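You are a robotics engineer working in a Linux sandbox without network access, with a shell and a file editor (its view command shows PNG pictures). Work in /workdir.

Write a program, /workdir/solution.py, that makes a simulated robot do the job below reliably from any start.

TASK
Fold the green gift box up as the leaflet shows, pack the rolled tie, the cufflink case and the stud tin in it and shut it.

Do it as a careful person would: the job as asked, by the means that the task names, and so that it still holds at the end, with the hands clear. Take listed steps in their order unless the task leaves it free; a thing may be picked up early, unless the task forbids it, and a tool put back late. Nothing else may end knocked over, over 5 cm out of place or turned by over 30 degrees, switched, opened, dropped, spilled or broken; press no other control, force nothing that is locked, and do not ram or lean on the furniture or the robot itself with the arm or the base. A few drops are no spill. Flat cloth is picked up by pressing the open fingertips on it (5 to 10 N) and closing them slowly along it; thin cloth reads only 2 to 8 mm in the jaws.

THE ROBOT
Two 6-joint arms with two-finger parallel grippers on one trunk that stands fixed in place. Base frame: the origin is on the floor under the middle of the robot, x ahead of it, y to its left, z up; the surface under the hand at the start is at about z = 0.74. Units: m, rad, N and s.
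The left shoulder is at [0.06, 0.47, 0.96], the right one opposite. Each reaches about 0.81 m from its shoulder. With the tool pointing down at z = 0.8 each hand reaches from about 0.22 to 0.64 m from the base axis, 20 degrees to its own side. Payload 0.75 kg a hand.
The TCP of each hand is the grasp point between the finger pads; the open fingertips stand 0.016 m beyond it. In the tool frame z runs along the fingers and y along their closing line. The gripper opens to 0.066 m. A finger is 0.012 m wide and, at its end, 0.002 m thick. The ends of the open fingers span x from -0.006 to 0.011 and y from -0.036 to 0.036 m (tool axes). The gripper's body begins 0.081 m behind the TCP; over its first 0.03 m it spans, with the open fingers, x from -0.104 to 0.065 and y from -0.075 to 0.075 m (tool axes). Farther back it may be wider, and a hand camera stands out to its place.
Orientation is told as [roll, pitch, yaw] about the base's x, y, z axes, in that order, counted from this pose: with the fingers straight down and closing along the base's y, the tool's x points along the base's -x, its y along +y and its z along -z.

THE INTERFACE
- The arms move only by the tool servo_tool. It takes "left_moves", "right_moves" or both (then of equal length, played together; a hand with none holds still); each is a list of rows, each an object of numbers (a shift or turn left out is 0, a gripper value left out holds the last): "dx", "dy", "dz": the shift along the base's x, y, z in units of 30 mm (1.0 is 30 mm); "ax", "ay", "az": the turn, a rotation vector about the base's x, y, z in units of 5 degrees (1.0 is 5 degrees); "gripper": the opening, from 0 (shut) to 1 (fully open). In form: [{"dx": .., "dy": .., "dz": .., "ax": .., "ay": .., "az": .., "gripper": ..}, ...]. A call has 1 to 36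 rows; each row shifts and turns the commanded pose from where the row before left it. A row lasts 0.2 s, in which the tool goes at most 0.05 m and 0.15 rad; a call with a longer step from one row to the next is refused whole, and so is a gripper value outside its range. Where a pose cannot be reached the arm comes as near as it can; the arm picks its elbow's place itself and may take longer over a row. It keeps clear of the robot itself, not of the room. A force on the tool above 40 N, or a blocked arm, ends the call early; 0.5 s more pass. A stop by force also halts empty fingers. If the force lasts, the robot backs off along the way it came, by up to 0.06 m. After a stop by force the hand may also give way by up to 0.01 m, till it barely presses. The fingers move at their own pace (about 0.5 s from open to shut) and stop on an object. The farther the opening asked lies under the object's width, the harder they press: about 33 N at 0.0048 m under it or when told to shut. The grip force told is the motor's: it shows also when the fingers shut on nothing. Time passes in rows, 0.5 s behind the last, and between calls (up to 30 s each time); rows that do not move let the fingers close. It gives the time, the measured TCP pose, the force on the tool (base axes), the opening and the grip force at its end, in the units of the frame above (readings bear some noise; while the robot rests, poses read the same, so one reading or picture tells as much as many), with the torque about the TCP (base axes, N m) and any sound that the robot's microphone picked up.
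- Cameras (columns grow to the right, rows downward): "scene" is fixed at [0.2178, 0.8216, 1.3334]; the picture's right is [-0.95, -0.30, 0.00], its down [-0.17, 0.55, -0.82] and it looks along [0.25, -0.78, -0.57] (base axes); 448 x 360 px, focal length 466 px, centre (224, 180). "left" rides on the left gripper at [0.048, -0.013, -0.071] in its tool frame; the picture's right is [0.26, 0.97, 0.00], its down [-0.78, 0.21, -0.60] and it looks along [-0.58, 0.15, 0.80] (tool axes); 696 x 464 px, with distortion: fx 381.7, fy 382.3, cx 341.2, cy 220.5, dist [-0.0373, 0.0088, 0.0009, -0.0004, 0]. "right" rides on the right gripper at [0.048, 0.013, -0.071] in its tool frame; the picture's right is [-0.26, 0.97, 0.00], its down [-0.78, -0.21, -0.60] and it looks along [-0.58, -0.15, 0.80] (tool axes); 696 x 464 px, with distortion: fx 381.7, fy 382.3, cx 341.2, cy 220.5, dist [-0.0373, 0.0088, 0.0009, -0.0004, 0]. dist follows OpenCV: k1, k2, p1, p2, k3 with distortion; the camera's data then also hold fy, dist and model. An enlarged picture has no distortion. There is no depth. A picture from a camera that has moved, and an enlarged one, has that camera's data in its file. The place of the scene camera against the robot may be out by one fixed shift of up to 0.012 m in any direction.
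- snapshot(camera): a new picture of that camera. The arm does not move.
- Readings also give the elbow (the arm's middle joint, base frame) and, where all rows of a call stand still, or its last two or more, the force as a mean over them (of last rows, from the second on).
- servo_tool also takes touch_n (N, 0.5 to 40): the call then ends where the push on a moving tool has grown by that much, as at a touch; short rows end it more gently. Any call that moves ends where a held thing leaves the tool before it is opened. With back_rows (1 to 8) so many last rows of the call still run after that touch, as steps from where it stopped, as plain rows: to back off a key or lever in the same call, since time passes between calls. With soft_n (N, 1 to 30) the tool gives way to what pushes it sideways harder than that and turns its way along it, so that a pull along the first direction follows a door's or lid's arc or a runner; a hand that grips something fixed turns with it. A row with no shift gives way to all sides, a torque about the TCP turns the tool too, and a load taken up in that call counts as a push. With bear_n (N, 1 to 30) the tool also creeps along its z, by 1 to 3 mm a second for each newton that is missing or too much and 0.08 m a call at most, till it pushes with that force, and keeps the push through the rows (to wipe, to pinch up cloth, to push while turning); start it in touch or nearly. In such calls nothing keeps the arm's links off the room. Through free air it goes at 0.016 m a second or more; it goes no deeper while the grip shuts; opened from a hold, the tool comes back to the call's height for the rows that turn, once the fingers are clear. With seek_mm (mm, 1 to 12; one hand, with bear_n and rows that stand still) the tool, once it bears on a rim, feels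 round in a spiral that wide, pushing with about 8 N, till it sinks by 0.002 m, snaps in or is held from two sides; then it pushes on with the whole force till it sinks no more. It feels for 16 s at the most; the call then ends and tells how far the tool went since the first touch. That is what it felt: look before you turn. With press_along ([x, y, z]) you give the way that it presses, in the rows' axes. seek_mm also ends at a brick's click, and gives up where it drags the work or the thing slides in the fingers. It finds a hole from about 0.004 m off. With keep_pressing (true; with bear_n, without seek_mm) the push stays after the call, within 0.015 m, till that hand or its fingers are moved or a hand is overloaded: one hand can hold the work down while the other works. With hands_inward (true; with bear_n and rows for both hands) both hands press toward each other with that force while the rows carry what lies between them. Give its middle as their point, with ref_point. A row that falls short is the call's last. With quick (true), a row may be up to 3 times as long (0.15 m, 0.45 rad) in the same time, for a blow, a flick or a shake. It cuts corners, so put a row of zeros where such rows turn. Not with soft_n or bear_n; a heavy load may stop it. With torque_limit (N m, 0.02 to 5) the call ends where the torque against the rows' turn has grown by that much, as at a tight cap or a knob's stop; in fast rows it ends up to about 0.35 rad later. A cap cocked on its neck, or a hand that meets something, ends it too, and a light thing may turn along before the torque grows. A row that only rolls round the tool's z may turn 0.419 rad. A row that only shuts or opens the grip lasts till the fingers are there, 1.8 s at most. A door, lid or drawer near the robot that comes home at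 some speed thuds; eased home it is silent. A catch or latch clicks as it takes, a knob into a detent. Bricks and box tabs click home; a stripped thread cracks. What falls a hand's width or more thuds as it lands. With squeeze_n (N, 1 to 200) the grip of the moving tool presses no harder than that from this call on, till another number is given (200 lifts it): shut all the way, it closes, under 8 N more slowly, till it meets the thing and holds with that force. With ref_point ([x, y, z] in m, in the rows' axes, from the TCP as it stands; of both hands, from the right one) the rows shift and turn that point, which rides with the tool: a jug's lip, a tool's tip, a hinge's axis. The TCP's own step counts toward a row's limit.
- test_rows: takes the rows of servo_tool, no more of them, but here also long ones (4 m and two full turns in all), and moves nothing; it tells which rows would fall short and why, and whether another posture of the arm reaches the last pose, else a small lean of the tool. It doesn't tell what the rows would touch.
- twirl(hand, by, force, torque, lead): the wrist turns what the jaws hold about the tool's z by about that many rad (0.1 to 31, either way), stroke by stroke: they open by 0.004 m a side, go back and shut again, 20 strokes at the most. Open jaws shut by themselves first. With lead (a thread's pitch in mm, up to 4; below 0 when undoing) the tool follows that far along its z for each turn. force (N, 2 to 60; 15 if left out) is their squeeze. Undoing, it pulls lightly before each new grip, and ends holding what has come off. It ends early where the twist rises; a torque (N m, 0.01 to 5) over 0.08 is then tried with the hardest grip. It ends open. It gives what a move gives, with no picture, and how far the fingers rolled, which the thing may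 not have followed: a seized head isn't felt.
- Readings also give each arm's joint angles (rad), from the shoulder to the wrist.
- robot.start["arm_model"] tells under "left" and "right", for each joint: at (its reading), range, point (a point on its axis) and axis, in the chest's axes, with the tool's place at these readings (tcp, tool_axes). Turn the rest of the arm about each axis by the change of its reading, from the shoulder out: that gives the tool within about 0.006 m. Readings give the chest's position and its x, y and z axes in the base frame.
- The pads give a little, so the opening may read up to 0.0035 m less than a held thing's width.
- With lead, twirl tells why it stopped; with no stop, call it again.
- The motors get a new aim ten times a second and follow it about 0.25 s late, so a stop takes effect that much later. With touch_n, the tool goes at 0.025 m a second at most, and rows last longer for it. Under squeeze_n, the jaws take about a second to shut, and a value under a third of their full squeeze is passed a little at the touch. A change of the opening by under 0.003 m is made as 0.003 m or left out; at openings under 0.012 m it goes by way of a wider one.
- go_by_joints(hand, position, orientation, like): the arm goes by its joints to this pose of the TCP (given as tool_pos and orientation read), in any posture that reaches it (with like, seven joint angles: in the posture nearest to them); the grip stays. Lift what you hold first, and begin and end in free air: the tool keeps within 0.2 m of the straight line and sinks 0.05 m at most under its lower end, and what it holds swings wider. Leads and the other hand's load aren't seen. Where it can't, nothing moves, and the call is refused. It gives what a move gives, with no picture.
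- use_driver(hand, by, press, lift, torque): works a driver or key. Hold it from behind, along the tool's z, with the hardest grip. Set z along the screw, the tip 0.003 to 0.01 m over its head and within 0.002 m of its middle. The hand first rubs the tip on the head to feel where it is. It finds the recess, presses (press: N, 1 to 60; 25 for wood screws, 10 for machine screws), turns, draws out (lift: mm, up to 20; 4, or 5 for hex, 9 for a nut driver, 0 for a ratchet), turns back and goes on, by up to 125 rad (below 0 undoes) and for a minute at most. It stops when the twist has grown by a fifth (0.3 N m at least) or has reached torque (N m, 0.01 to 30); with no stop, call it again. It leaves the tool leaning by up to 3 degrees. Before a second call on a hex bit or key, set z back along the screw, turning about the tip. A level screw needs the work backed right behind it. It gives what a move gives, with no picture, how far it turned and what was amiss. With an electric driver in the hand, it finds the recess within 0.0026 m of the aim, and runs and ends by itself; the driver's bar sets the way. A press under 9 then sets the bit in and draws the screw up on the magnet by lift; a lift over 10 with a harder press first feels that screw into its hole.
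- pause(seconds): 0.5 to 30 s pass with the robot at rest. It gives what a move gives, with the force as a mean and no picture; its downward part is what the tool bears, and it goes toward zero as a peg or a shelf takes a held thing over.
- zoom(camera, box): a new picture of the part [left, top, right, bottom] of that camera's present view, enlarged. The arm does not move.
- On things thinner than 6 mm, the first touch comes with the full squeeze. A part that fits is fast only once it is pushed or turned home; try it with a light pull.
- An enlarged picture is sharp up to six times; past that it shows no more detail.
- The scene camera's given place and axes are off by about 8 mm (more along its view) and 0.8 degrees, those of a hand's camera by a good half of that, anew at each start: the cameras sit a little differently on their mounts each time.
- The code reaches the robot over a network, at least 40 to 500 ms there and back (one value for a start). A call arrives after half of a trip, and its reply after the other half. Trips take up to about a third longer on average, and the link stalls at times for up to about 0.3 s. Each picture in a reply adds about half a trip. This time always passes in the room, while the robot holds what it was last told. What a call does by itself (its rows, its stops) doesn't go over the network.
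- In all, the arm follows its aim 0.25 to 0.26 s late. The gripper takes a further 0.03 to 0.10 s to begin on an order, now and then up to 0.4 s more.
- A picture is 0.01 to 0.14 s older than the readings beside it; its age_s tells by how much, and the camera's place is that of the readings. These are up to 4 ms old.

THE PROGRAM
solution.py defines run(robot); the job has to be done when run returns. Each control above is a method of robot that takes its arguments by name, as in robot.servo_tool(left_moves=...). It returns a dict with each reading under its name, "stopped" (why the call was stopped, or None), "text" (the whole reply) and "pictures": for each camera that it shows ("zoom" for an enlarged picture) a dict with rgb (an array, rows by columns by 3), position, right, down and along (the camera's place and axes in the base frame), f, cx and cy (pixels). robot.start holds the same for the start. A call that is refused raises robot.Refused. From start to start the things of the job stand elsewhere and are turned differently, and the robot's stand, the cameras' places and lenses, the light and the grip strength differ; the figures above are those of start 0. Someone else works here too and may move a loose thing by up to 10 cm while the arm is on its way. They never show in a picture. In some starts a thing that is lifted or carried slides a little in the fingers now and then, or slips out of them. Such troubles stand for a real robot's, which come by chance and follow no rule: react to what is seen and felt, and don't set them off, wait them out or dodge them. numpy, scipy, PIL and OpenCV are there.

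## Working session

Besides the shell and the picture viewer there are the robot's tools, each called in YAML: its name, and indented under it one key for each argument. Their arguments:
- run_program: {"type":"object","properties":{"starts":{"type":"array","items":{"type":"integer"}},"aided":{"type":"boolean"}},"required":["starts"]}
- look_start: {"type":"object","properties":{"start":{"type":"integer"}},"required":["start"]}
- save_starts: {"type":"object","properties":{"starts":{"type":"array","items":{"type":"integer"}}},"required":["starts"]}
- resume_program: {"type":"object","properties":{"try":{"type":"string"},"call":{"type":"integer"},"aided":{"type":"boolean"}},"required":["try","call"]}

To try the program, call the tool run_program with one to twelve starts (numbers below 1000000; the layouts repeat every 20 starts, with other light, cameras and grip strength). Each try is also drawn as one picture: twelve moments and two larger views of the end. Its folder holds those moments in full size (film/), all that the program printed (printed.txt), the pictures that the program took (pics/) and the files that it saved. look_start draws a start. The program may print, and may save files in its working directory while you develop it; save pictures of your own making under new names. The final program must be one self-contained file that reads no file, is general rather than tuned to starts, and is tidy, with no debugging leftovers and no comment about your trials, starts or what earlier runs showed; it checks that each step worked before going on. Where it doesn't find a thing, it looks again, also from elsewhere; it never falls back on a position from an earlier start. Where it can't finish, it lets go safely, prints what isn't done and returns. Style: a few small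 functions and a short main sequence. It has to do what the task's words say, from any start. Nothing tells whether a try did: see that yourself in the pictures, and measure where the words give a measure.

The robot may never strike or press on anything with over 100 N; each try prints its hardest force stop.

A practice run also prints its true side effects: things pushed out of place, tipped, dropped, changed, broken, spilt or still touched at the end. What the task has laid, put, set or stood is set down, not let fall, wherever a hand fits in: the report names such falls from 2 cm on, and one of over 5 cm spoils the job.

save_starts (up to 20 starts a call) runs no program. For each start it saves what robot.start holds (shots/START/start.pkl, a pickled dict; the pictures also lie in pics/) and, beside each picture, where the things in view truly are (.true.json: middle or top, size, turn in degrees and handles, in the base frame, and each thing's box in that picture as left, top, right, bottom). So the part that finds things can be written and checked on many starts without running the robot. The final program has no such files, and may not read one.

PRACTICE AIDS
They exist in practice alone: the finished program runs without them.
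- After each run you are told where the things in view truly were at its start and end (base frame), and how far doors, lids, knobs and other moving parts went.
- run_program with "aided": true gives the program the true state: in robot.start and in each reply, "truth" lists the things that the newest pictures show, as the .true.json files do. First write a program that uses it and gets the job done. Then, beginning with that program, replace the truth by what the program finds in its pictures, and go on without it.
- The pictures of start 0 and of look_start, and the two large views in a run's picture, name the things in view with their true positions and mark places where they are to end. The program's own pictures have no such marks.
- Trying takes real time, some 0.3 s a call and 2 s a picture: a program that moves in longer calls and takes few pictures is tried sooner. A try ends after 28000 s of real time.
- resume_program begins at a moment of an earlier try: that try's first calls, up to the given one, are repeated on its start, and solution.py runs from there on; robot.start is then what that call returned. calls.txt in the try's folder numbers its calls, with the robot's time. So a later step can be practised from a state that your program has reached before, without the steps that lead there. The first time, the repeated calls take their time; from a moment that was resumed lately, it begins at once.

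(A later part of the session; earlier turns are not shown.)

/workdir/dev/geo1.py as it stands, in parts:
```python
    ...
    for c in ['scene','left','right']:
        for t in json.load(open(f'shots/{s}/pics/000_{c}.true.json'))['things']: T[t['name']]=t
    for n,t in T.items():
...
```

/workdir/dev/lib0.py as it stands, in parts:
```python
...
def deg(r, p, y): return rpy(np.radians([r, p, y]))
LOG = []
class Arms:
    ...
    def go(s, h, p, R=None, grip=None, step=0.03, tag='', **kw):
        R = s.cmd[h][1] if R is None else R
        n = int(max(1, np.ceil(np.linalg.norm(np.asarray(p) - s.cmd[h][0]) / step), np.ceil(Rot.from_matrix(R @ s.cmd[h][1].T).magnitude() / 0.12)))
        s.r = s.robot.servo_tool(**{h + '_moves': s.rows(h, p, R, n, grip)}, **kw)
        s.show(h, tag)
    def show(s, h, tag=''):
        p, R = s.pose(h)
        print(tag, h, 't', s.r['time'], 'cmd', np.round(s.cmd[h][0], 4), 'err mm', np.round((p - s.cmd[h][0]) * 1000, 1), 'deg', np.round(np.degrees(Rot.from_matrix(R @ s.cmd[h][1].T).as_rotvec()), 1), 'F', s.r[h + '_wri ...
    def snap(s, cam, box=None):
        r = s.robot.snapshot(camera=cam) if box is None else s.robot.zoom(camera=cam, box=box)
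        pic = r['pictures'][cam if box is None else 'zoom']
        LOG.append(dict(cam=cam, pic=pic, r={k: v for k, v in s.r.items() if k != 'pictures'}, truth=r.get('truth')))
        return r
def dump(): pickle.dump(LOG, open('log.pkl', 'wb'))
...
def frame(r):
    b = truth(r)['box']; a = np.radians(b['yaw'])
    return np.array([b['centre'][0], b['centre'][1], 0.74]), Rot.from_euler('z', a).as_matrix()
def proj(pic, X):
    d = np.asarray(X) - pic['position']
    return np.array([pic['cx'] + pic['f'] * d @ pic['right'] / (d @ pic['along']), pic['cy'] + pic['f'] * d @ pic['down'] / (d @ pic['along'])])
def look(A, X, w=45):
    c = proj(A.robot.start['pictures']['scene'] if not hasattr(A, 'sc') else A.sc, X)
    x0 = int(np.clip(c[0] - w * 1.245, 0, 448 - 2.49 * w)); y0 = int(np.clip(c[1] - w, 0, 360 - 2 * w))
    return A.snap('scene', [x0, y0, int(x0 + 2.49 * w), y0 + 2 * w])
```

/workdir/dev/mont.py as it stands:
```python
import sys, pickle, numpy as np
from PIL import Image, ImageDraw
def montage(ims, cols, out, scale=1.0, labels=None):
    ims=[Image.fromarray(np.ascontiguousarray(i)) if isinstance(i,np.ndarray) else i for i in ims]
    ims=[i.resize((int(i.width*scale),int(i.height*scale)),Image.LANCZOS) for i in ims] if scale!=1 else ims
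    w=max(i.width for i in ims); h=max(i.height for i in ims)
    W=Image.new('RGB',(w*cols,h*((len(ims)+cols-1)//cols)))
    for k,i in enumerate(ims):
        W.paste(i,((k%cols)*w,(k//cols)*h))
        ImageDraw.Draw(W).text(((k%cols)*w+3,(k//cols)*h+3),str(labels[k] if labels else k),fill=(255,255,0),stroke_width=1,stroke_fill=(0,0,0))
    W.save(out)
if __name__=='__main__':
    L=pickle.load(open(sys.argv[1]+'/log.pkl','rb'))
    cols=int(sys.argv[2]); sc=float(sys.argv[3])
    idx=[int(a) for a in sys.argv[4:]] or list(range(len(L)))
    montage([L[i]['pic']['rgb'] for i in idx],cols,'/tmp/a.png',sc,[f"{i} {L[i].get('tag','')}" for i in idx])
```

resume_program:
  try: "009_start18"
  call: 22
  aided: true

```text
start 18: the program ran to its end; ended at 63 s after 20 calls; force stops 0; side effects: gift box is still touched; picture: runs/010_start18/film.png
truly, at the start (base frame, m): green gift box middle [0.387, 0.006, 0.741], turned -13.0 degrees; rolled tie middle [0.572, -0.323, 0.757], turned 171.0 degrees; green gift box inside top [0.387, 0.007, 0.743], turned -13.0 degrees; cufflink case middle [0.317, -0.36, 0.753], turned 135.0 degrees; stud tin middle [0.565, -0.128, 0.751], turned -126.0 degrees; green gift box left side middle [0.274, 0.033, 0.741], turned to 0.0 degrees (shut 90.0, open 0.0); green gift box left front ear middle [0.25, -0.072, 0.741], turned to -0.0 degrees (shut 90.0, open 0.0); green gift box left back ear middle [0.299, 0.135, 0.741], turned to 0.0 degrees (shut 90.0, open 0.0); green gift box inner wall middle [0.35, -0.15, 0.741], turned to 0.0 degrees (shut 90.0, open 0.0); green gift box front wall middle [0.362, -0.097, 0.741], turned to -0.0 degrees (shut 90.0, open 0.0); green gift box back wall middle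 [0.411, 0.109, 0.741], turned to -0.0 degrees (shut 90.0, open 0.0); green gift box wall top middle [0.356, -0.124, 0.741], turned to -0.0 degrees (shut 90.0, open 0.0); green gift box right side middle [0.499, -0.021, 0.741], turned to 0.0 degrees (shut 90.0, open 0.0); green gift box left lid wing middle [0.333, 0.234, 0.741], turned to 0.0 degrees (shut 90.0, open 0.0); green gift box right front ear middle [0.474, -0.125, 0.741], turned to -0.0 degrees (shut 90.0, open 0.0); green gift box lid middle [0.434, 0.207, 0.741], turned to 0.0 degrees (shut 90.0, open 0.0)
truly, at the end (base frame, m): green gift box middle [0.399, 0.009, 0.741], turned -14.0 degrees; rolled tie middle [0.572, -0.323, 0.757], turned 171.0 degrees; green gift box inside top [0.399, 0.011, 0.743], turned -14.0 degrees; cufflink case middle [0.317, -0.36, 0.753], turned 135.0 degrees; stud tin middle [0.565, -0.128, 0.751], turned -126.0 degrees; green gift box back wall middle [0.425, 0.112, 0.741], turned to 0.0 degrees (shut 90.0, open 0.0); green gift box inner wall middle [0.359, -0.146, 0.743], turned to -1.5 degrees (shut 90.0, open 0.0); green gift box wall top middle [0.366, -0.12, 0.742], turned to 3.6 degrees (shut 90.0, open 0.0); green gift box front wall middle [0.373, -0.093, 0.742], turned to 0.0 degrees (shut 90.0, open 0.0); green gift box left side middle [0.287, 0.038, 0.742], turned to 0.0 degrees (shut 90.0, open 0.0); green gift box right side middle [0.511, -0.019, 0.742], turned to 0.0 degrees (shut 90.0, open 0.0); green gift box left front ear middle [0.26, -0.066, 0.742], turned to 0.0 degrees (shut 90.0, open 0.0); green gift box left back ear middle [0.313, 0.14, 0.742], turned to 0.1 degrees (shut 90.0, open 0.0); green gift box right back ear middle [0.537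, 0.083, 0.742], turned to 0.0 degrees (shut 90.0, open 0.0); green gift box right front ear middle [0.484, -0.123, 0.742], turned to 0.0 degrees (shut 90.0, open 0.0); green gift box lid middle [0.45, 0.209, 0.741], turned to -0.0 degrees (shut 90.0, open 0.0)
truly, parts that move: green gift box left side turns from 90 (shut) to 0 (open) degrees: 0 at the start, 0 to 0 on the way, 0 at the end; green gift box left front ear turns from 90 (shut) to 0 (open) degrees: -0 at the start, -0 to -0 on the way, 0 at the end; green gift box left back ear turns from 90 (shut) to 0 (open) degrees: 0 at the start, 0 to 0.1 on the way, 0.1 at the end; green gift box inner wall turns from 90 (shut) to 0 (open) degrees: 0 at the start, -1.5 to 14.5 on the way, -1.5 at the end; green gift box front wall turns from 90 (shut) to 0 (open) degrees: -0 at the start, -0 to 11.1 on the way, 0 at the end; green gift box back wall turns from 90 (shut) to 0 (open) degrees: -0 at the start, -0 to -0 on the way, 0 at the end; green gift box wall top turns from 90 (shut) to 0 (open) degrees: -0 at the start, -0 to 20.3 on the way, 3.6 at the end; green gift box right side turns from 90 (shut) to 0 (open) degrees: 0 at the start, 0 to 0 on the way, 0 at the end
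 t 35.9 cmd [ 0.3525 -0.1439  0.8271] err mm [ -4.   -9.3 -15.5] deg [ 0.2 -0.1 -0.1] F [-5.4, -11.9, -6.2] w 0.066 
     box [0.399, 0.011, 0.741] -14.0 tilt 0 FW=6.3 WT=10.8 IW=10.2
 right t 37.3 cmd [ 0.3535 -0.1401  0.8351] err mm [ -4.1  -8.6 -14.2] deg [ 0.3 -0.2  0.1] F [-4.2, -10.2, -5.8] w 0.066 
     box [0.399, 0.011, 0.741] -14.0 tilt 0 FW=9.5 WT=13.5 IW=12.8
 right t 38.7 cmd [ 0.3547 -0.1352  0.8431] err mm [ -4.1  -7.6 -14.1] deg [ 0.3 -0.3  0.2] F [-3.6, -9.7, -5.7] w 0.066 
     box [0.399, 0.011, 0.741] -14.0 tilt 0 FW=11.1 WT=20.3 IW=14.5
 right t 40.1 cmd [ 0.3561 -0.1294  0.8511] err mm [ -3.4  -3.8 -12.3] deg [ 0.8 -0.7  0.6] F [0.0, -1.3, -6.9] w 0.066 
     box [0.399, 0.011, 0.741] -14.0 tilt 0 WT=3.6 IW=-1.5
 right t 44.0 cmd [ 0.344  -0.1779  0.8411] err mm [-0.6  0.9 -6.6] deg [ 1.1 -1.   0.4] F [6.6, 4.8, -8.7] w 0.066 
     box [0.399, 0.011, 0.741] -14.0 tilt 0 WT=3.6 IW=-1.5
 right t 46.7 cmd [ 0.344  -0.1779  0.8161] err mm [0.4 0.9 4.5] deg [ 1.8 -2.5  0.6] F [-0.5, 0.6, 4.5] w 0.066 
     box [0.399, 0.01, 0.741] -14.0 tilt 0 WT=3.6 IW=-1.5
 right t 48.7 cmd [ 0.3469 -0.1663  0.8191] err mm [-1.1 -0.8  2.8] deg [ 1.9 -2.4  0.8] F [-5.9, -4.4, 4.8] w 0.066 
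     box [0.399, 0.01, 0.741] -14.0 tilt 0 WT=3.6 IW=-1.5
 right t 50.3 cmd [ 0.3498 -0.1546  0.8221] err mm [-1.  -0.7  3.3] deg [ 1.8 -2.4  0.8] F [-5.3, -4.2, 5.2] w 0.066 
     box [0.399, 0.01, 0.741] -14.0 tilt 0 WT=3.6 IW=-1.5
 right t 51.9 cmd [ 0.3528 -0.143   0.8251] err mm [-0.9 -1.6  2.9] deg [ 1.8 -2.4  0.8] F [-5.1, -4.8, 4.4] w 0.066 
     box [0.399, 0.01, 0.741] -14.0 tilt 0 WT=3.6 IW=-1.5
 right t 53.4 cmd [ 0.3557 -0.1313  0.8281] err mm [-0.8 -1.3  3.2] deg [ 1.8 -2.4  0.7] F [-6.1, -4.1, 4.3] w 0.066 
     box [0.399, 0.01, 0.741] -14.0 tilt 0 WT=3.6 IW=-1.5
 right t 55.0 cmd [ 0.3586 -0.1197  0.8311] err mm [-0.5 -1.3  3.6] deg [ 1.8 -2.3  0.6] F [-5.9, -3.9, 4.6] w 0.066 
     box [0.399, 0.01, 0.741] -14.0 tilt 0 WT=3.6 IW=-1.5
 right t 56.7 cmd [ 0.3615 -0.108   0.8341] err mm [-0.9 -2.2  2.5] deg [ 1.8 -2.3  0.5] F [-6.8, -5.3, 4.4] w 0.066 
     box [0.399, 0.01, 0.741] -14.0 tilt 0 WT=3.6 IW=-1.5
 right t 58.4 cmd [ 0.3644 -0.0964  0.8371] err mm [-1.2 -2.2  3.3] deg [ 1.8 -2.3  0.6] F [-6.2, -6.2, 3.6] w 0.066 
     box [0.399, 0.01, 0.741] -14.0 tilt 0 WT=3.6 IW=-1.5
 right t 62.7 cmd [ 0.3498 -0.1546  0.8371] err mm [-1.3  0.3 -6.2] deg [ 1.  -1.1  0.5] F [7.1, 6.0, -6.5] w 0.066 
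     box [0.399, 0.009, 0.741] -14.0 tilt 0 WT=3.6 IW=-1.5
```

```bash
cd /workdir
cat > dev/top.py <<'EOF'
import sys, pickle, numpy as np, cv2, json
sys.path.insert(0,'dev')
from mont import montage
def topview(p,z,res=0.002):
    X,Y=np.meshgrid(np.arange(0.85,-0.05,-res),np.arange(0.6,-0.6,-res),indexing='ij')
    d=np.stack([X,Y,0*X+z],-1)-p['position']; w=d@p['along']
    return cv2.remap(p['rgb'],(p['cx']+p['f']*(d@p['right'])/w).astype('f4'),(p['cy']+p['f']*(d@p['down'])/w).astype('f4'),cv2.INTER_LINEAR)
def grid(im,res):
    im=im.copy()
    for x in np.arange(0,0.81,0.1):
        for y in np.arange(-0.5,0.51,0.1): cv2.circle(im,(int((0.6-y)/res),int((0.85-x)/res)),2 if abs(y)<.01 else 1,(255,0,0),-1)
        cv2.putText(im,'%.1f'%x,(0,int((0.85-x)/res)),0,.35,(255,0,0))
    return im
if __name__=='__main__':
    S=[pickle.load(open(f'shots/{s}/start.pkl','rb')) for s in range(20)]
    montage([grid(topview(s['pictures']['scene'],0.74,0.003),0.003) for s in S],4,'/tmp/a.png')
    montage([grid(topview(S[i]['pictures']['scene'],0.833,0.0025),0.0025) for i in (3,5,6,8,11,18)],3,'/tmp/b.png')
    for s in (3,8,10,11):
        for c in ['scene','left','right']:
            for t in json.load(open(f'shots/{s}/pics/000_{c}.true.json'))['things']:
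                if t['name']=='box leaflet': print(s,t)
    for s in S: print(s['left_tool_pos'],s['right_tool_pos'],s['chest position'],np.round(s['pictures']['scene']['position'],2),s['pictures']['scene']['f'],s['pictures']['left']['f'],s['pictures']['left']['rgb'].shape)
EOF
python3 dev/top.py
```

```text
3 {'name': 'box leaflet', 'centre': [0.602, 0.266, 0.873], 'size': [0.42, 0.193, 0.265], 'yaw': -87.0, 'tilt': 0, 'foot_top_z': [0.74, 1.005], 'box': [124, 0, 326, 112]}
3 {'name': 'box leaflet', 'centre': [0.602, 0.266, 0.873], 'size': [0.42, 0.193, 0.265], 'yaw': -87.0, 'tilt': 0, 'foot_top_z': [0.74, 1.005], 'box': [-27, 14, 559, 467]}
3 {'name': 'box leaflet', 'centre': [0.602, 0.266, 0.873], 'size': [0.42, 0.193, 0.265], 'yaw': -87.0, 'tilt': 0, 'foot_top_z': [0.74, 1.005], 'box': [673, 148, 711, 357]}
8 {'name': 'box leaflet', 'centre': [0.673, 0.247, 0.873], 'size': [0.42, 0.193, 0.265], 'yaw': -82.0, 'tilt': 0, 'foot_top_z': [0.74, 1.005], 'box': [273, 0, 424, 188]}
8 {'name': 'box leaflet', 'centre': [0.673, 0.247, 0.873], 'size': [0.42, 0.193, 0.265], 'yaw': -82.0, 'tilt': 0, 'foot_top_z': [0.74, 1.005], 'box': [-28, 79, 413, 469]}
8 {'name': 'box leaflet', 'centre': [0.673, 0.247, 0.873], 'size': [0.42, 0.193, 0.265], 'yaw': -82.0, 'tilt': 0, 'foot_top_z': [0.74, 1.005], 'box': [459, 256, 711, 469]}
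10 {'name': 'box leaflet', 'centre': [0.662, 0.074, 0.873], 'size': [0.42, 0.193, 0.265], 'yaw': -104.0, 'tilt': 0, 'foot_top_z': [0.74, 1.005], 'box': [226, 0, 385, 183]}
10 {'name': 'box leaflet', 'centre': [0.662, 0.074, 0.873], 'size': [0.42, 0.193, 0.265], 'yaw': -104.0, 'tilt': 0, 'foot_top_z': [0.74, 1.005], 'box': [37, 181, 499, 468]}
10 {'name': 'box leaflet', 'centre': [0.662, 0.074, 0.873], 'size': [0.42, 0.193, 0.265], 'yaw': -104.0, 'tilt': 0, 'foot_top_z': [0.74, 1.005], 'box': [534, 47, 711, 251]}
11 {'name': 'box leaflet', 'centre': [0.626, 0.1, 0.873], 'size': [0.42, 0.193, 0.265], 'yaw': -102.0, 'tilt': 0, 'foot_top_z': [0.74, 1.005], 'box': [63, 17, 189, 116]}
11 {'name': 'box leaflet', 'centre': [0.626, 0.1, 0.873], 'size': [0.42, 0.193, 0.265], 'yaw': -102.0, 'tilt': 0, 'foot_top_z': [0.74, 1.005], 'box': [87, 190, 510, 468]}
11 {'name': 'box leaflet', 'centre': [0.626, 0.1, 0.873], 'size': [0.42, 0.193, 0.265], 'yaw': -102.0, 'tilt': 0, 'foot_top_z': [0.74, 1.005], 'box': [521, 131, 711, 287]}
[0.3365, 0.1109, 1.0366] [0.3326, -0.1219, 1.0323] [0.0001, -0.0, 0.96] [0.22 0.82 1.33] 466.4 381.7 (464, 696, 3)
[0.3049, 0.1813, 1.0768] [0.3867, -0.1586, 0.9862] [-0.0001, -0.0001, 0.9601] [0.01 1.01 1.61] 494.5 381.7 (464, 696, 3)
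[0.3526, 0.2957, 1.0721] [0.2826, -0.0656, 1.0517] [0.0001, 0.0002, 0.9601] [0.18 0.74 1.56] 355.3 381.7 (464, 696, 3)
[0.4664, 0.313, 0.9674] [0.2729, -0.0975, 1.074] [-0.0001, -0.0001, 0.96] [0.07 0.01 1.71] 437.3 381.7 (464, 696, 3)
[0.3452, 0.0801, 1.0195] [0.3539, -0.2234, 1.0651] [-0.0001, 0.0001, 0.9601] [0.2  0.58 1.52] 353.7 381.7 (464, 696, 3)
[0.3629, 0.2079, 1.0457] [0.4001, -0.1211, 0.9677] [-0.0001, 0.0001, 0.9601] [0.31 0.81 1.33] 386.7 381.7 (464, 696, 3)
[0.3291, 0.1312, 1.0018] [0.3402, -0.0994, 1.0228] [0.0001, -0.0002, 0.96] [-0.53  0.62  2.18] 494.5 381.7 (464, 696, 3)
[0.3201, 0.1525, 1.0559] [0.3233, -0.1445, 1.0169] [-0.0, -0.0001, 0.96] [0.14 0.68 1.54] 390.4 381.7 (464, 696, 3)
[0.4774, 0.3563, 1.0052] [0.2856, -0.0489, 1.0236] [-0.0001, -0.0001, 0.9599] [ 0.08 -0.55  1.91] 494.5 381.7 (464, 696, 3)
[0.3415, 0.0917, 0.985] [0.3543, -0.2224, 1.0606] [0.0, 0.0001, 0.96] [0.24 0.85 1.32] 408.3 381.7 (464, 696, 3)
[0.3542, -0.0032, 0.9771] [0.4198, -0.3266, 1.072] [-0.0001, 0.0001, 0.96] [-0.02 -0.34  1.63] 424.3 381.7 (464, 696, 3)
[0.3464, 0.0719, 0.9881] [0.3642, -0.2548, 0.9992] [0.0, 0.0003, 0.9602] [-0.14 -0.02  1.46] 217.9 381.7 (464, 696, 3)
[0.4583, 0.3436, 1.0143] [0.3412, -0.0926, 0.9731] [-0.0001, 0.0001, 0.96] [0.05 0.8  1.4 ] 390.3 381.7 (464, 696, 3)
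[0.3671, 0.1998, 0.973] [0.3916, -0.1466, 0.9805] [-0.0, 0.0002, 0.96] [-0.04  1.06  1.65] 494.5 381.7 (464, 696, 3)
[0.3549, 0.2217, 1.0626] [0.2691, -0.1077, 1.0675] [0.0, -0.0001, 0.9599] [-0.23 -0.66  2.24] 494.5 381.7 (464, 696, 3)
[0.2636, 0.1218, 1.0745] [0.3278, -0.1337, 1.0272] [0.0002, -0.0, 0.9599] [-0.16 -0.42  1.43] 475.4 381.7 (464, 696, 3)
[0.346, 0.0739, 1.036] [0.361, -0.2108, 1.0271] [0.0, -0.0001, 0.9599] [0.14 0.99 1.64] 494.5 381.7 (464, 696, 3)
[0.2889, 0.0271, 1.0752] [0.4063, -0.2473, 1.0093] [0.0, -0.0, 0.9598] [0.31 0.53 1.61] 343.8 381.7 (464, 696, 3)
[0.2892, 0.0224, 1.0655] [0.3101, -0.3401, 1.0307] [0.0001, 0.0, 0.96] [-0.64  0.93  1.77] 494.5 381.7 (464, 696, 3)
[0.2894, -0.0002, 0.9441] [0.3367, -0.3662, 1.052] [0.0001, 0.0, 0.9598] [-0.19 -0.52  1.34] 494.5 381.7 (464, 696, 3)
```

View /tmp/a.png

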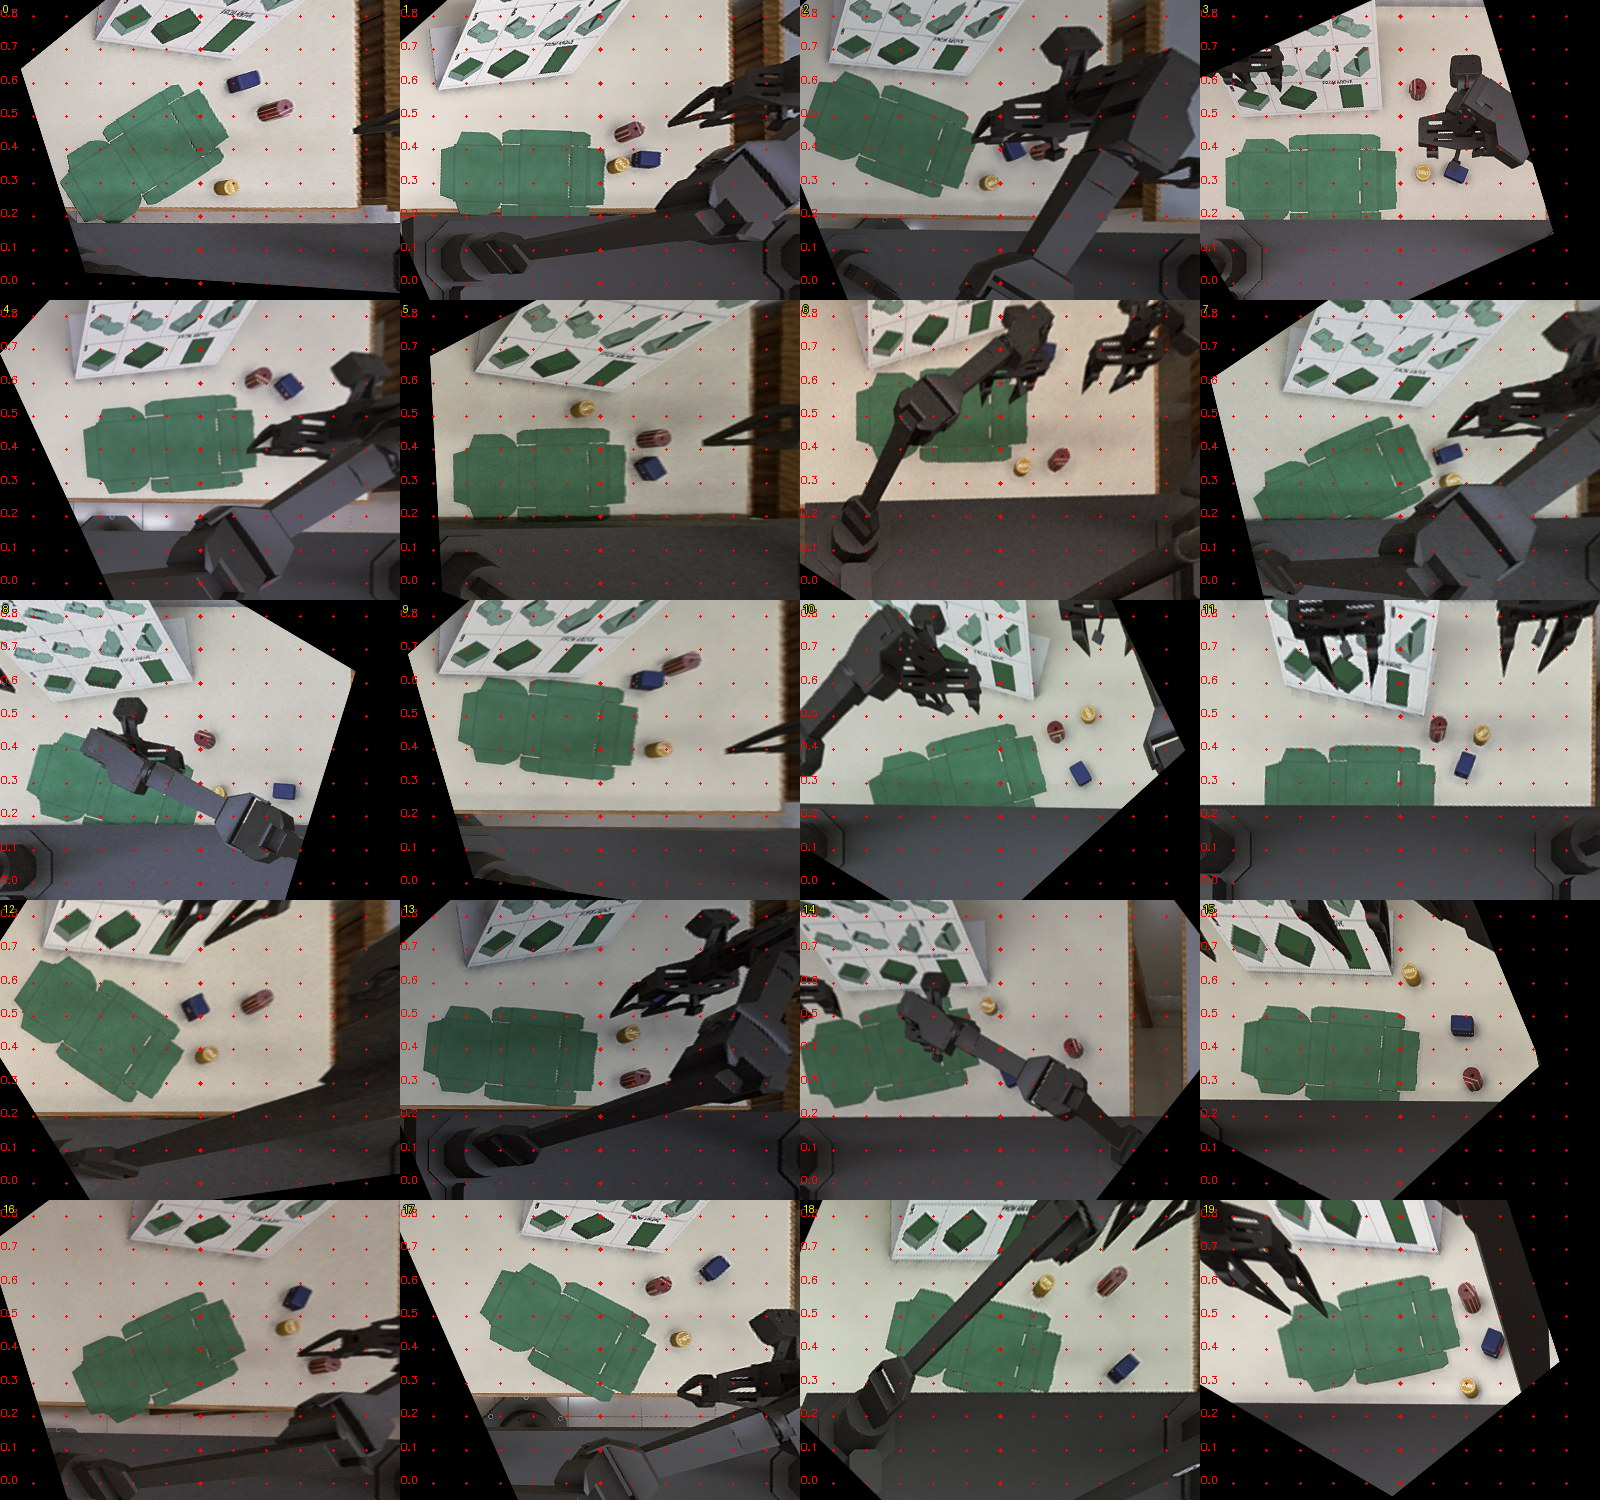

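View /tmp/b.png

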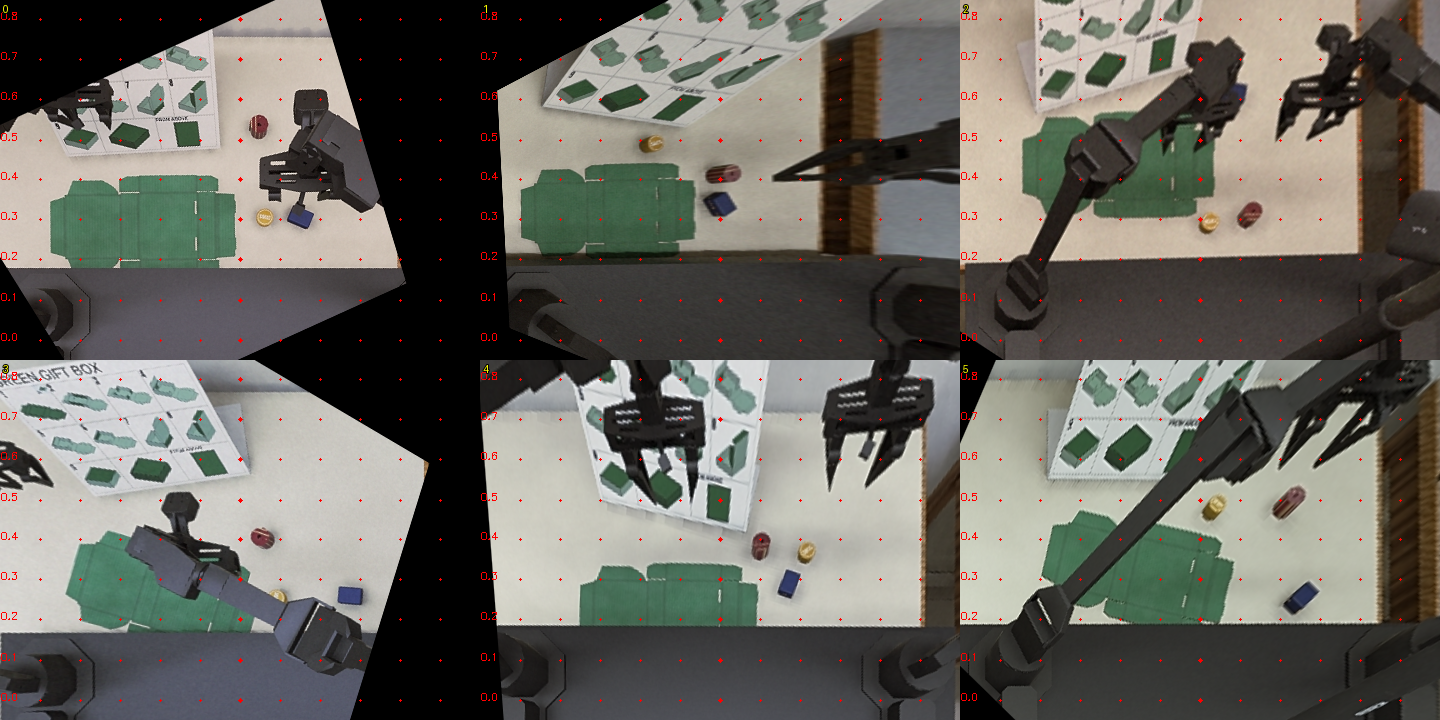

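```bash
cd /workdir
cat > dev/e5.py <<'EOF'
def run(robot):
    A = Arms(robot)
    rng = np.random.default_rng(1)
    o, B = frame(robot.start)
    for h, sg in (('left', 1), ('right', -1)):
        other = 'right' if h == 'left' else 'left'
        A.go(other, [0.30, -sg * 0.36, 1.05], deg(0, 0, 0))
        cam = np.array([0.048, -0.013 * sg, -0.071]); al = np.array([-0.58, 0.15 * sg, 0.8]); dn = np.array([-0.78, 0.21 * sg, -0.6])
        al = al - 0.15 * dn
        k = 0
        while k < 22:
            R = Rot.from_rotvec(np.r_[rng.uniform(-0.65, 0.65, 2), 0]).as_matrix() @ deg(0, 0, rng.uniform(-100, 100) - sg * 30)
            d = R @ al
            if d[2] > -0.55: continue
            tgt = o + B @ np.array([rng.uniform(-0.03, 0.03), rng.uniform(-0.05, 0.1), 0])
            p = tgt - d * rng.uniform(0.24, 0.36) - R @ cam
            w = p - R[:, 2] * 0.2
            if not 0.3 < np.linalg.norm(w - [0.06, 0.47 * sg, 0.96]) < 0.56 or p[2] < 0.83 or p[0] > 0.52 or (p[0] < 0.3 and p[2] < 0.9): continue
            if (R[:, 2] @ (w - [0.06, 0.47 * sg, 0.96]) / np.linalg.norm(w - [0.06, 0.47 * sg, 0.96])) > 0.3: continue
            A.go(h, p, R); k += 1
            A.snap(h)
            if k % 4 == 0:
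                A.go(h, p + rng.normal(0, 0.012, 3), Rot.from_rotvec(rng.normal(0, 0.08, 3)).as_matrix() @ R); A.go(h, p, R); A.snap(h)
    A.go('right', [0.30, -0.36, 1.05], deg(0, 0, 0))
    A.snap('scene'); look(A, o, 80)
    LOG[0]['model'] = robot.start['arm_model']
    dump()
EOF
sed -i "s/        print(tag, h, 't'/        (OUT.append if QUIET else print)(' '.join(map(str, (tag, h, 't'/; s/s.r\['stopped'\] or '')$/s.r['stopped'] or ''))))/; s/^LOG = \[\]/LOG = []; OUT = []; QUIET = True/; s/^def dump(): .*/def dump(): pickle.dump(LOG, open('log.pkl', 'wb')); open('out.txt', 'w').write('\\\\n'.join(OUT))/" dev/lib0.py
sed -i "s/LOG.append(dict(cam=cam, pic=pic,/LOG.append(dict(cam=cam, pic=pic, cmd=dict(s.cmd),/" dev/lib0.py
cat dev/lib0.py dev/e5.py > solution.py; python3 -c "import solution"
```

```text
(no output)
```

run_program:
  starts: [18,38]
  aided: true

```text
start 18: the program ran to its end; ended at 192 s after 123 calls; force stops 0; side effects: none; picture: runs/011_start18/film.png
truly, at the start (base frame, m): green gift box middle [0.387, 0.006, 0.741], turned -13.0 degrees; rolled tie middle [0.572, -0.323, 0.757], turned 171.0 degrees; green gift box inside top [0.387, 0.007, 0.743], turned -13.0 degrees; cufflink case middle [0.317, -0.36, 0.753], turned 135.0 degrees; stud tin middle [0.565, -0.128, 0.751], turned -126.0 degrees; green gift box left side middle [0.274, 0.033, 0.741], turned to 0.0 degrees (shut 90.0, open 0.0); green gift box left front ear middle [0.25, -0.072, 0.741], turned to -0.0 degrees (shut 90.0, open 0.0); green gift box left back ear middle [0.299, 0.135, 0.741], turned to 0.0 degrees (shut 90.0, open 0.0); green gift box inner wall middle [0.35, -0.15, 0.741], turned to 0.0 degrees (shut 90.0,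 open 0.0); green gift box front wall middle [0.362, -0.097, 0.741], turned to -0.0 degrees (shut 90.0, open 0.0); green gift box back wall middle [0.411, 0.109, 0.741], turned to -0.0 degrees (shut 90.0, open 0.0); green gift box wall top middle [0.356, -0.124, 0.741], turned to -0.0 degrees (shut 90.0, open 0.0); green gift box right side middle [0.499, -0.021, 0.741], turned to 0.0 degrees (shut 90.0, open 0.0); green gift box left lid wing middle [0.333, 0.234, 0.741], turned to 0.0 degrees (shut 90.0, open 0.0); green gift box right front ear middle [0.474, -0.125, 0.741], turned to -0.0 degrees (shut 90.0, open 0.0); green gift box lid middle [0.434, 0.207, 0.741], turned to 0.0 degrees (shut 90.0, open 0.0)
truly, at the end (base frame, m): green gift box middle [0.387, 0.006, 0.741], turned -13.0 degrees; rolled tie middle [0.572, -0.323, 0.757], turned 171.0 degrees; green gift box inside top [0.387, 0.007, 0.743], turned -13.0 degrees; cufflink case middle [0.317, -0.36, 0.753], turned 135.0 degrees; stud tin middle [0.565, -0.128, 0.751], turned -126.0 degrees; green gift box left lid wing middle [0.333, 0.234, 0.741], turned to 0.0 degrees (shut 90.0, open 0.0); green gift box lid flap middle [0.457, 0.3, 0.741], turned to 0.0 degrees (shut 90.0, open 0.0); green gift box inner wall middle [0.35, -0.15, 0.741], turned to 0.0 degrees (shut 90.0, open 0.0); green gift box lid middle [0.434, 0.207, 0.741], turned to 0.0 degrees (shut 90.0, open 0.0); green gift box wall top middle [0.356, -0.124, 0.741], turned to -0.0 degrees (shut 90.0, open 0.0); green gift box left back ear middle [0.299, 0.135, 0.741], turned to 0.0 degrees (shut 90.0, open 0.0); green gift box front wall middle [0.362, -0.097, 0.741], turned to -0.0 degrees (shut 90.0, open 0.0); green gift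 box right front ear middle [0.474, -0.125, 0.741], turned to -0.0 degrees (shut 90.0, open 0.0); green gift box back wall middle [0.411, 0.109, 0.741], turned to -0.0 degrees (shut 90.0, open 0.0); green gift box left front ear middle [0.25, -0.072, 0.741], turned to -0.0 degrees (shut 90.0, open 0.0); green gift box right lid wing middle [0.538, 0.185, 0.741], turned to 0.0 degrees (shut 90.0, open 0.0)
truly, parts that move: green gift box left side turns from 90 (shut) to 0 (open) degrees: 0 at the start, 0 to 0 on the way, 0 at the end; green gift box left front ear turns from 90 (shut) to 0 (open) degrees: -0 at the start, -0 to -0 on the way, -0 at the end; green gift box left back ear turns from 90 (shut) to 0 (open) degrees: 0 at the start, 0 to 0 on the way, 0 at the end; green gift box inner wall turns from 90 (shut) to 0 (open) degrees: 0 at the start, 0 to 0 on the way, 0 at the end; green gift box front wall turns from 90 (shut) to 0 (open) degrees: -0 at the start, -0 to -0 on the way, -0 at the end; green gift box back wall turns from 90 (shut) to 0 (open) degrees: -0 at the start, -0 to -0 on the way, -0 at the end; green gift box wall top turns from 90 (shut) to 0 (open) degrees: -0 at the start, -0 to -0 on the way, -0 at the end; green gift box right side turns from 90 (shut) to 0 (open) degrees: 0 at the start, 0 to 0 on the way, 0 at the end

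start 38: the program ran to its end; ended at 160 s after 123 calls; force stops 0; side effects: none; picture: runs/011_start38/film.png
truly, at the start (base frame, m): green gift box middle [0.387, 0.006, 0.741], turned -13.0 degrees; rolled tie middle [0.572, -0.323, 0.757], turned 171.0 degrees; green gift box inside top [0.387, 0.007, 0.743], turned -13.0 degrees; cufflink case middle [0.317, -0.36, 0.753], turned 135.0 degrees; stud tin middle [0.565, -0.128, 0.751], turned -126.0 degrees; green gift box left side middle [0.274, 0.033, 0.741], turned to 0.0 degrees (shut 90.0, open 0.0); green gift box inner wall middle [0.35, -0.15, 0.741], turned to 0.0 degrees (shut 90.0, open 0.0); green gift box left front ear middle [0.25, -0.072, 0.741], turned to -0.0 degrees (shut 90.0, open 0.0); green gift box wall top middle [0.356, -0.124, 0.741], turned to -0.0 degrees (shut 90.0, open 0.0); green gift box front wall middle [0.362, -0.097, 0.741], turned to -0.0 degrees (shut 90.0, open 0.0); green gift box left back ear middle [0.299, 0.135, 0.741], turned to 0.0 degrees (shut 90.0, open 0.0); green gift box back wall middle [0.411, 0.109, 0.741], turned to -0.0 degrees (shut 90.0, open 0.0); green gift box right front ear middle [0.474, -0.125, 0.741], turned to -0.0 degrees (shut 90.0, open 0.0); green gift box right side middle [0.499, -0.021, 0.741], turned to 0.0 degrees (shut 90.0, open 0.0); green gift box left lid wing middle [0.333, 0.234, 0.741], turned to 0.0 degrees (shut 90.0, open 0.0); green gift box right back ear middle [0.523, 0.081, 0.741], turned to 0.0 degrees (shut 90.0, open 0.0)
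truly, at the end (base frame, m): green gift box middle [0.387, 0.006, 0.741], turned -13.0 degrees; rolled tie middle [0.572, -0.323, 0.757], turned 171.0 degrees; green gift box inside top [0.387, 0.007, 0.743], turned -13.0 degrees; cufflink case middle [0.317, -0.36, 0.753], turned 135.0 degrees; stud tin middle [0.565, -0.128, 0.751], turned -126.0 degrees; green gift box left lid wing middle [0.333, 0.234, 0.741], turned to 0.0 degrees (shut 90.0, open 0.0); green gift box lid flap middle [0.457, 0.3, 0.741], turned to 0.0 degrees (shut 90.0, open 0.0); green gift box inner wall middle [0.35, -0.15, 0.741], turned to 0.0 degrees (shut 90.0, open 0.0); green gift box lid middle [0.434, 0.207, 0.741], turned to 0.0 degrees (shut 90.0, open 0.0); green gift box wall top middle [0.356, -0.124, 0.741], turned to -0.0 degrees (shut 90.0, open 0.0); green gift box left back ear middle [0.299, 0.135, 0.741], turned to 0.0 degrees (shut 90.0, open 0.0); green gift box front wall middle [0.362, -0.097, 0.741], turned to -0.0 degrees (shut 90.0, open 0.0); green gift box right front ear middle [0.474, -0.125, 0.741], turned to -0.0 degrees (shut 90.0, open 0.0); green gift box left front ear middle [0.25, -0.072, 0.741], turned to -0.0 degrees (shut 90.0, open 0.0); green gift box back wall middle [0.411, 0.109, 0.741], turned to -0.0 degrees (shut 90.0, open 0.0); green gift box right lid wing middle [0.538, 0.185, 0.741], turned to 0.0 degrees (shut 90.0, open 0.0)
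truly, parts that move: green gift box left side turns from 90 (shut) to 0 (open) degrees: 0 at the start, 0 to 0 on the way, 0 at the end; green gift box inner wall turns from 90 (shut) to 0 (open) degrees: 0 at the start, 0 to 0 on the way, 0 at the end; green gift box left front ear turns from 90 (shut) to 0 (open) degrees: -0 at the start, -0 to -0 on the way, -0 at the end; green gift box wall top turns from 90 (shut) to 0 (open) degrees: -0 at the start, -0 to -0 on the way, -0 at the end; green gift box front wall turns from 90 (shut) to 0 (open) degrees: -0 at the start, -0 to -0 on the way, -0 at the end; green gift box left back ear turns from 90 (shut) to 0 (open) degrees: 0 at the start, 0 to 0 on the way, 0 at the end; green gift box back wall turns from 90 (shut) to 0 (open) degrees: -0 at the start, -0 to -0 on the way, -0 at the end; green gift box right front ear turns from 90 (shut) to 0 (open) degrees: -0 at the start, -0 to -0 on the way, -0 at the end
```

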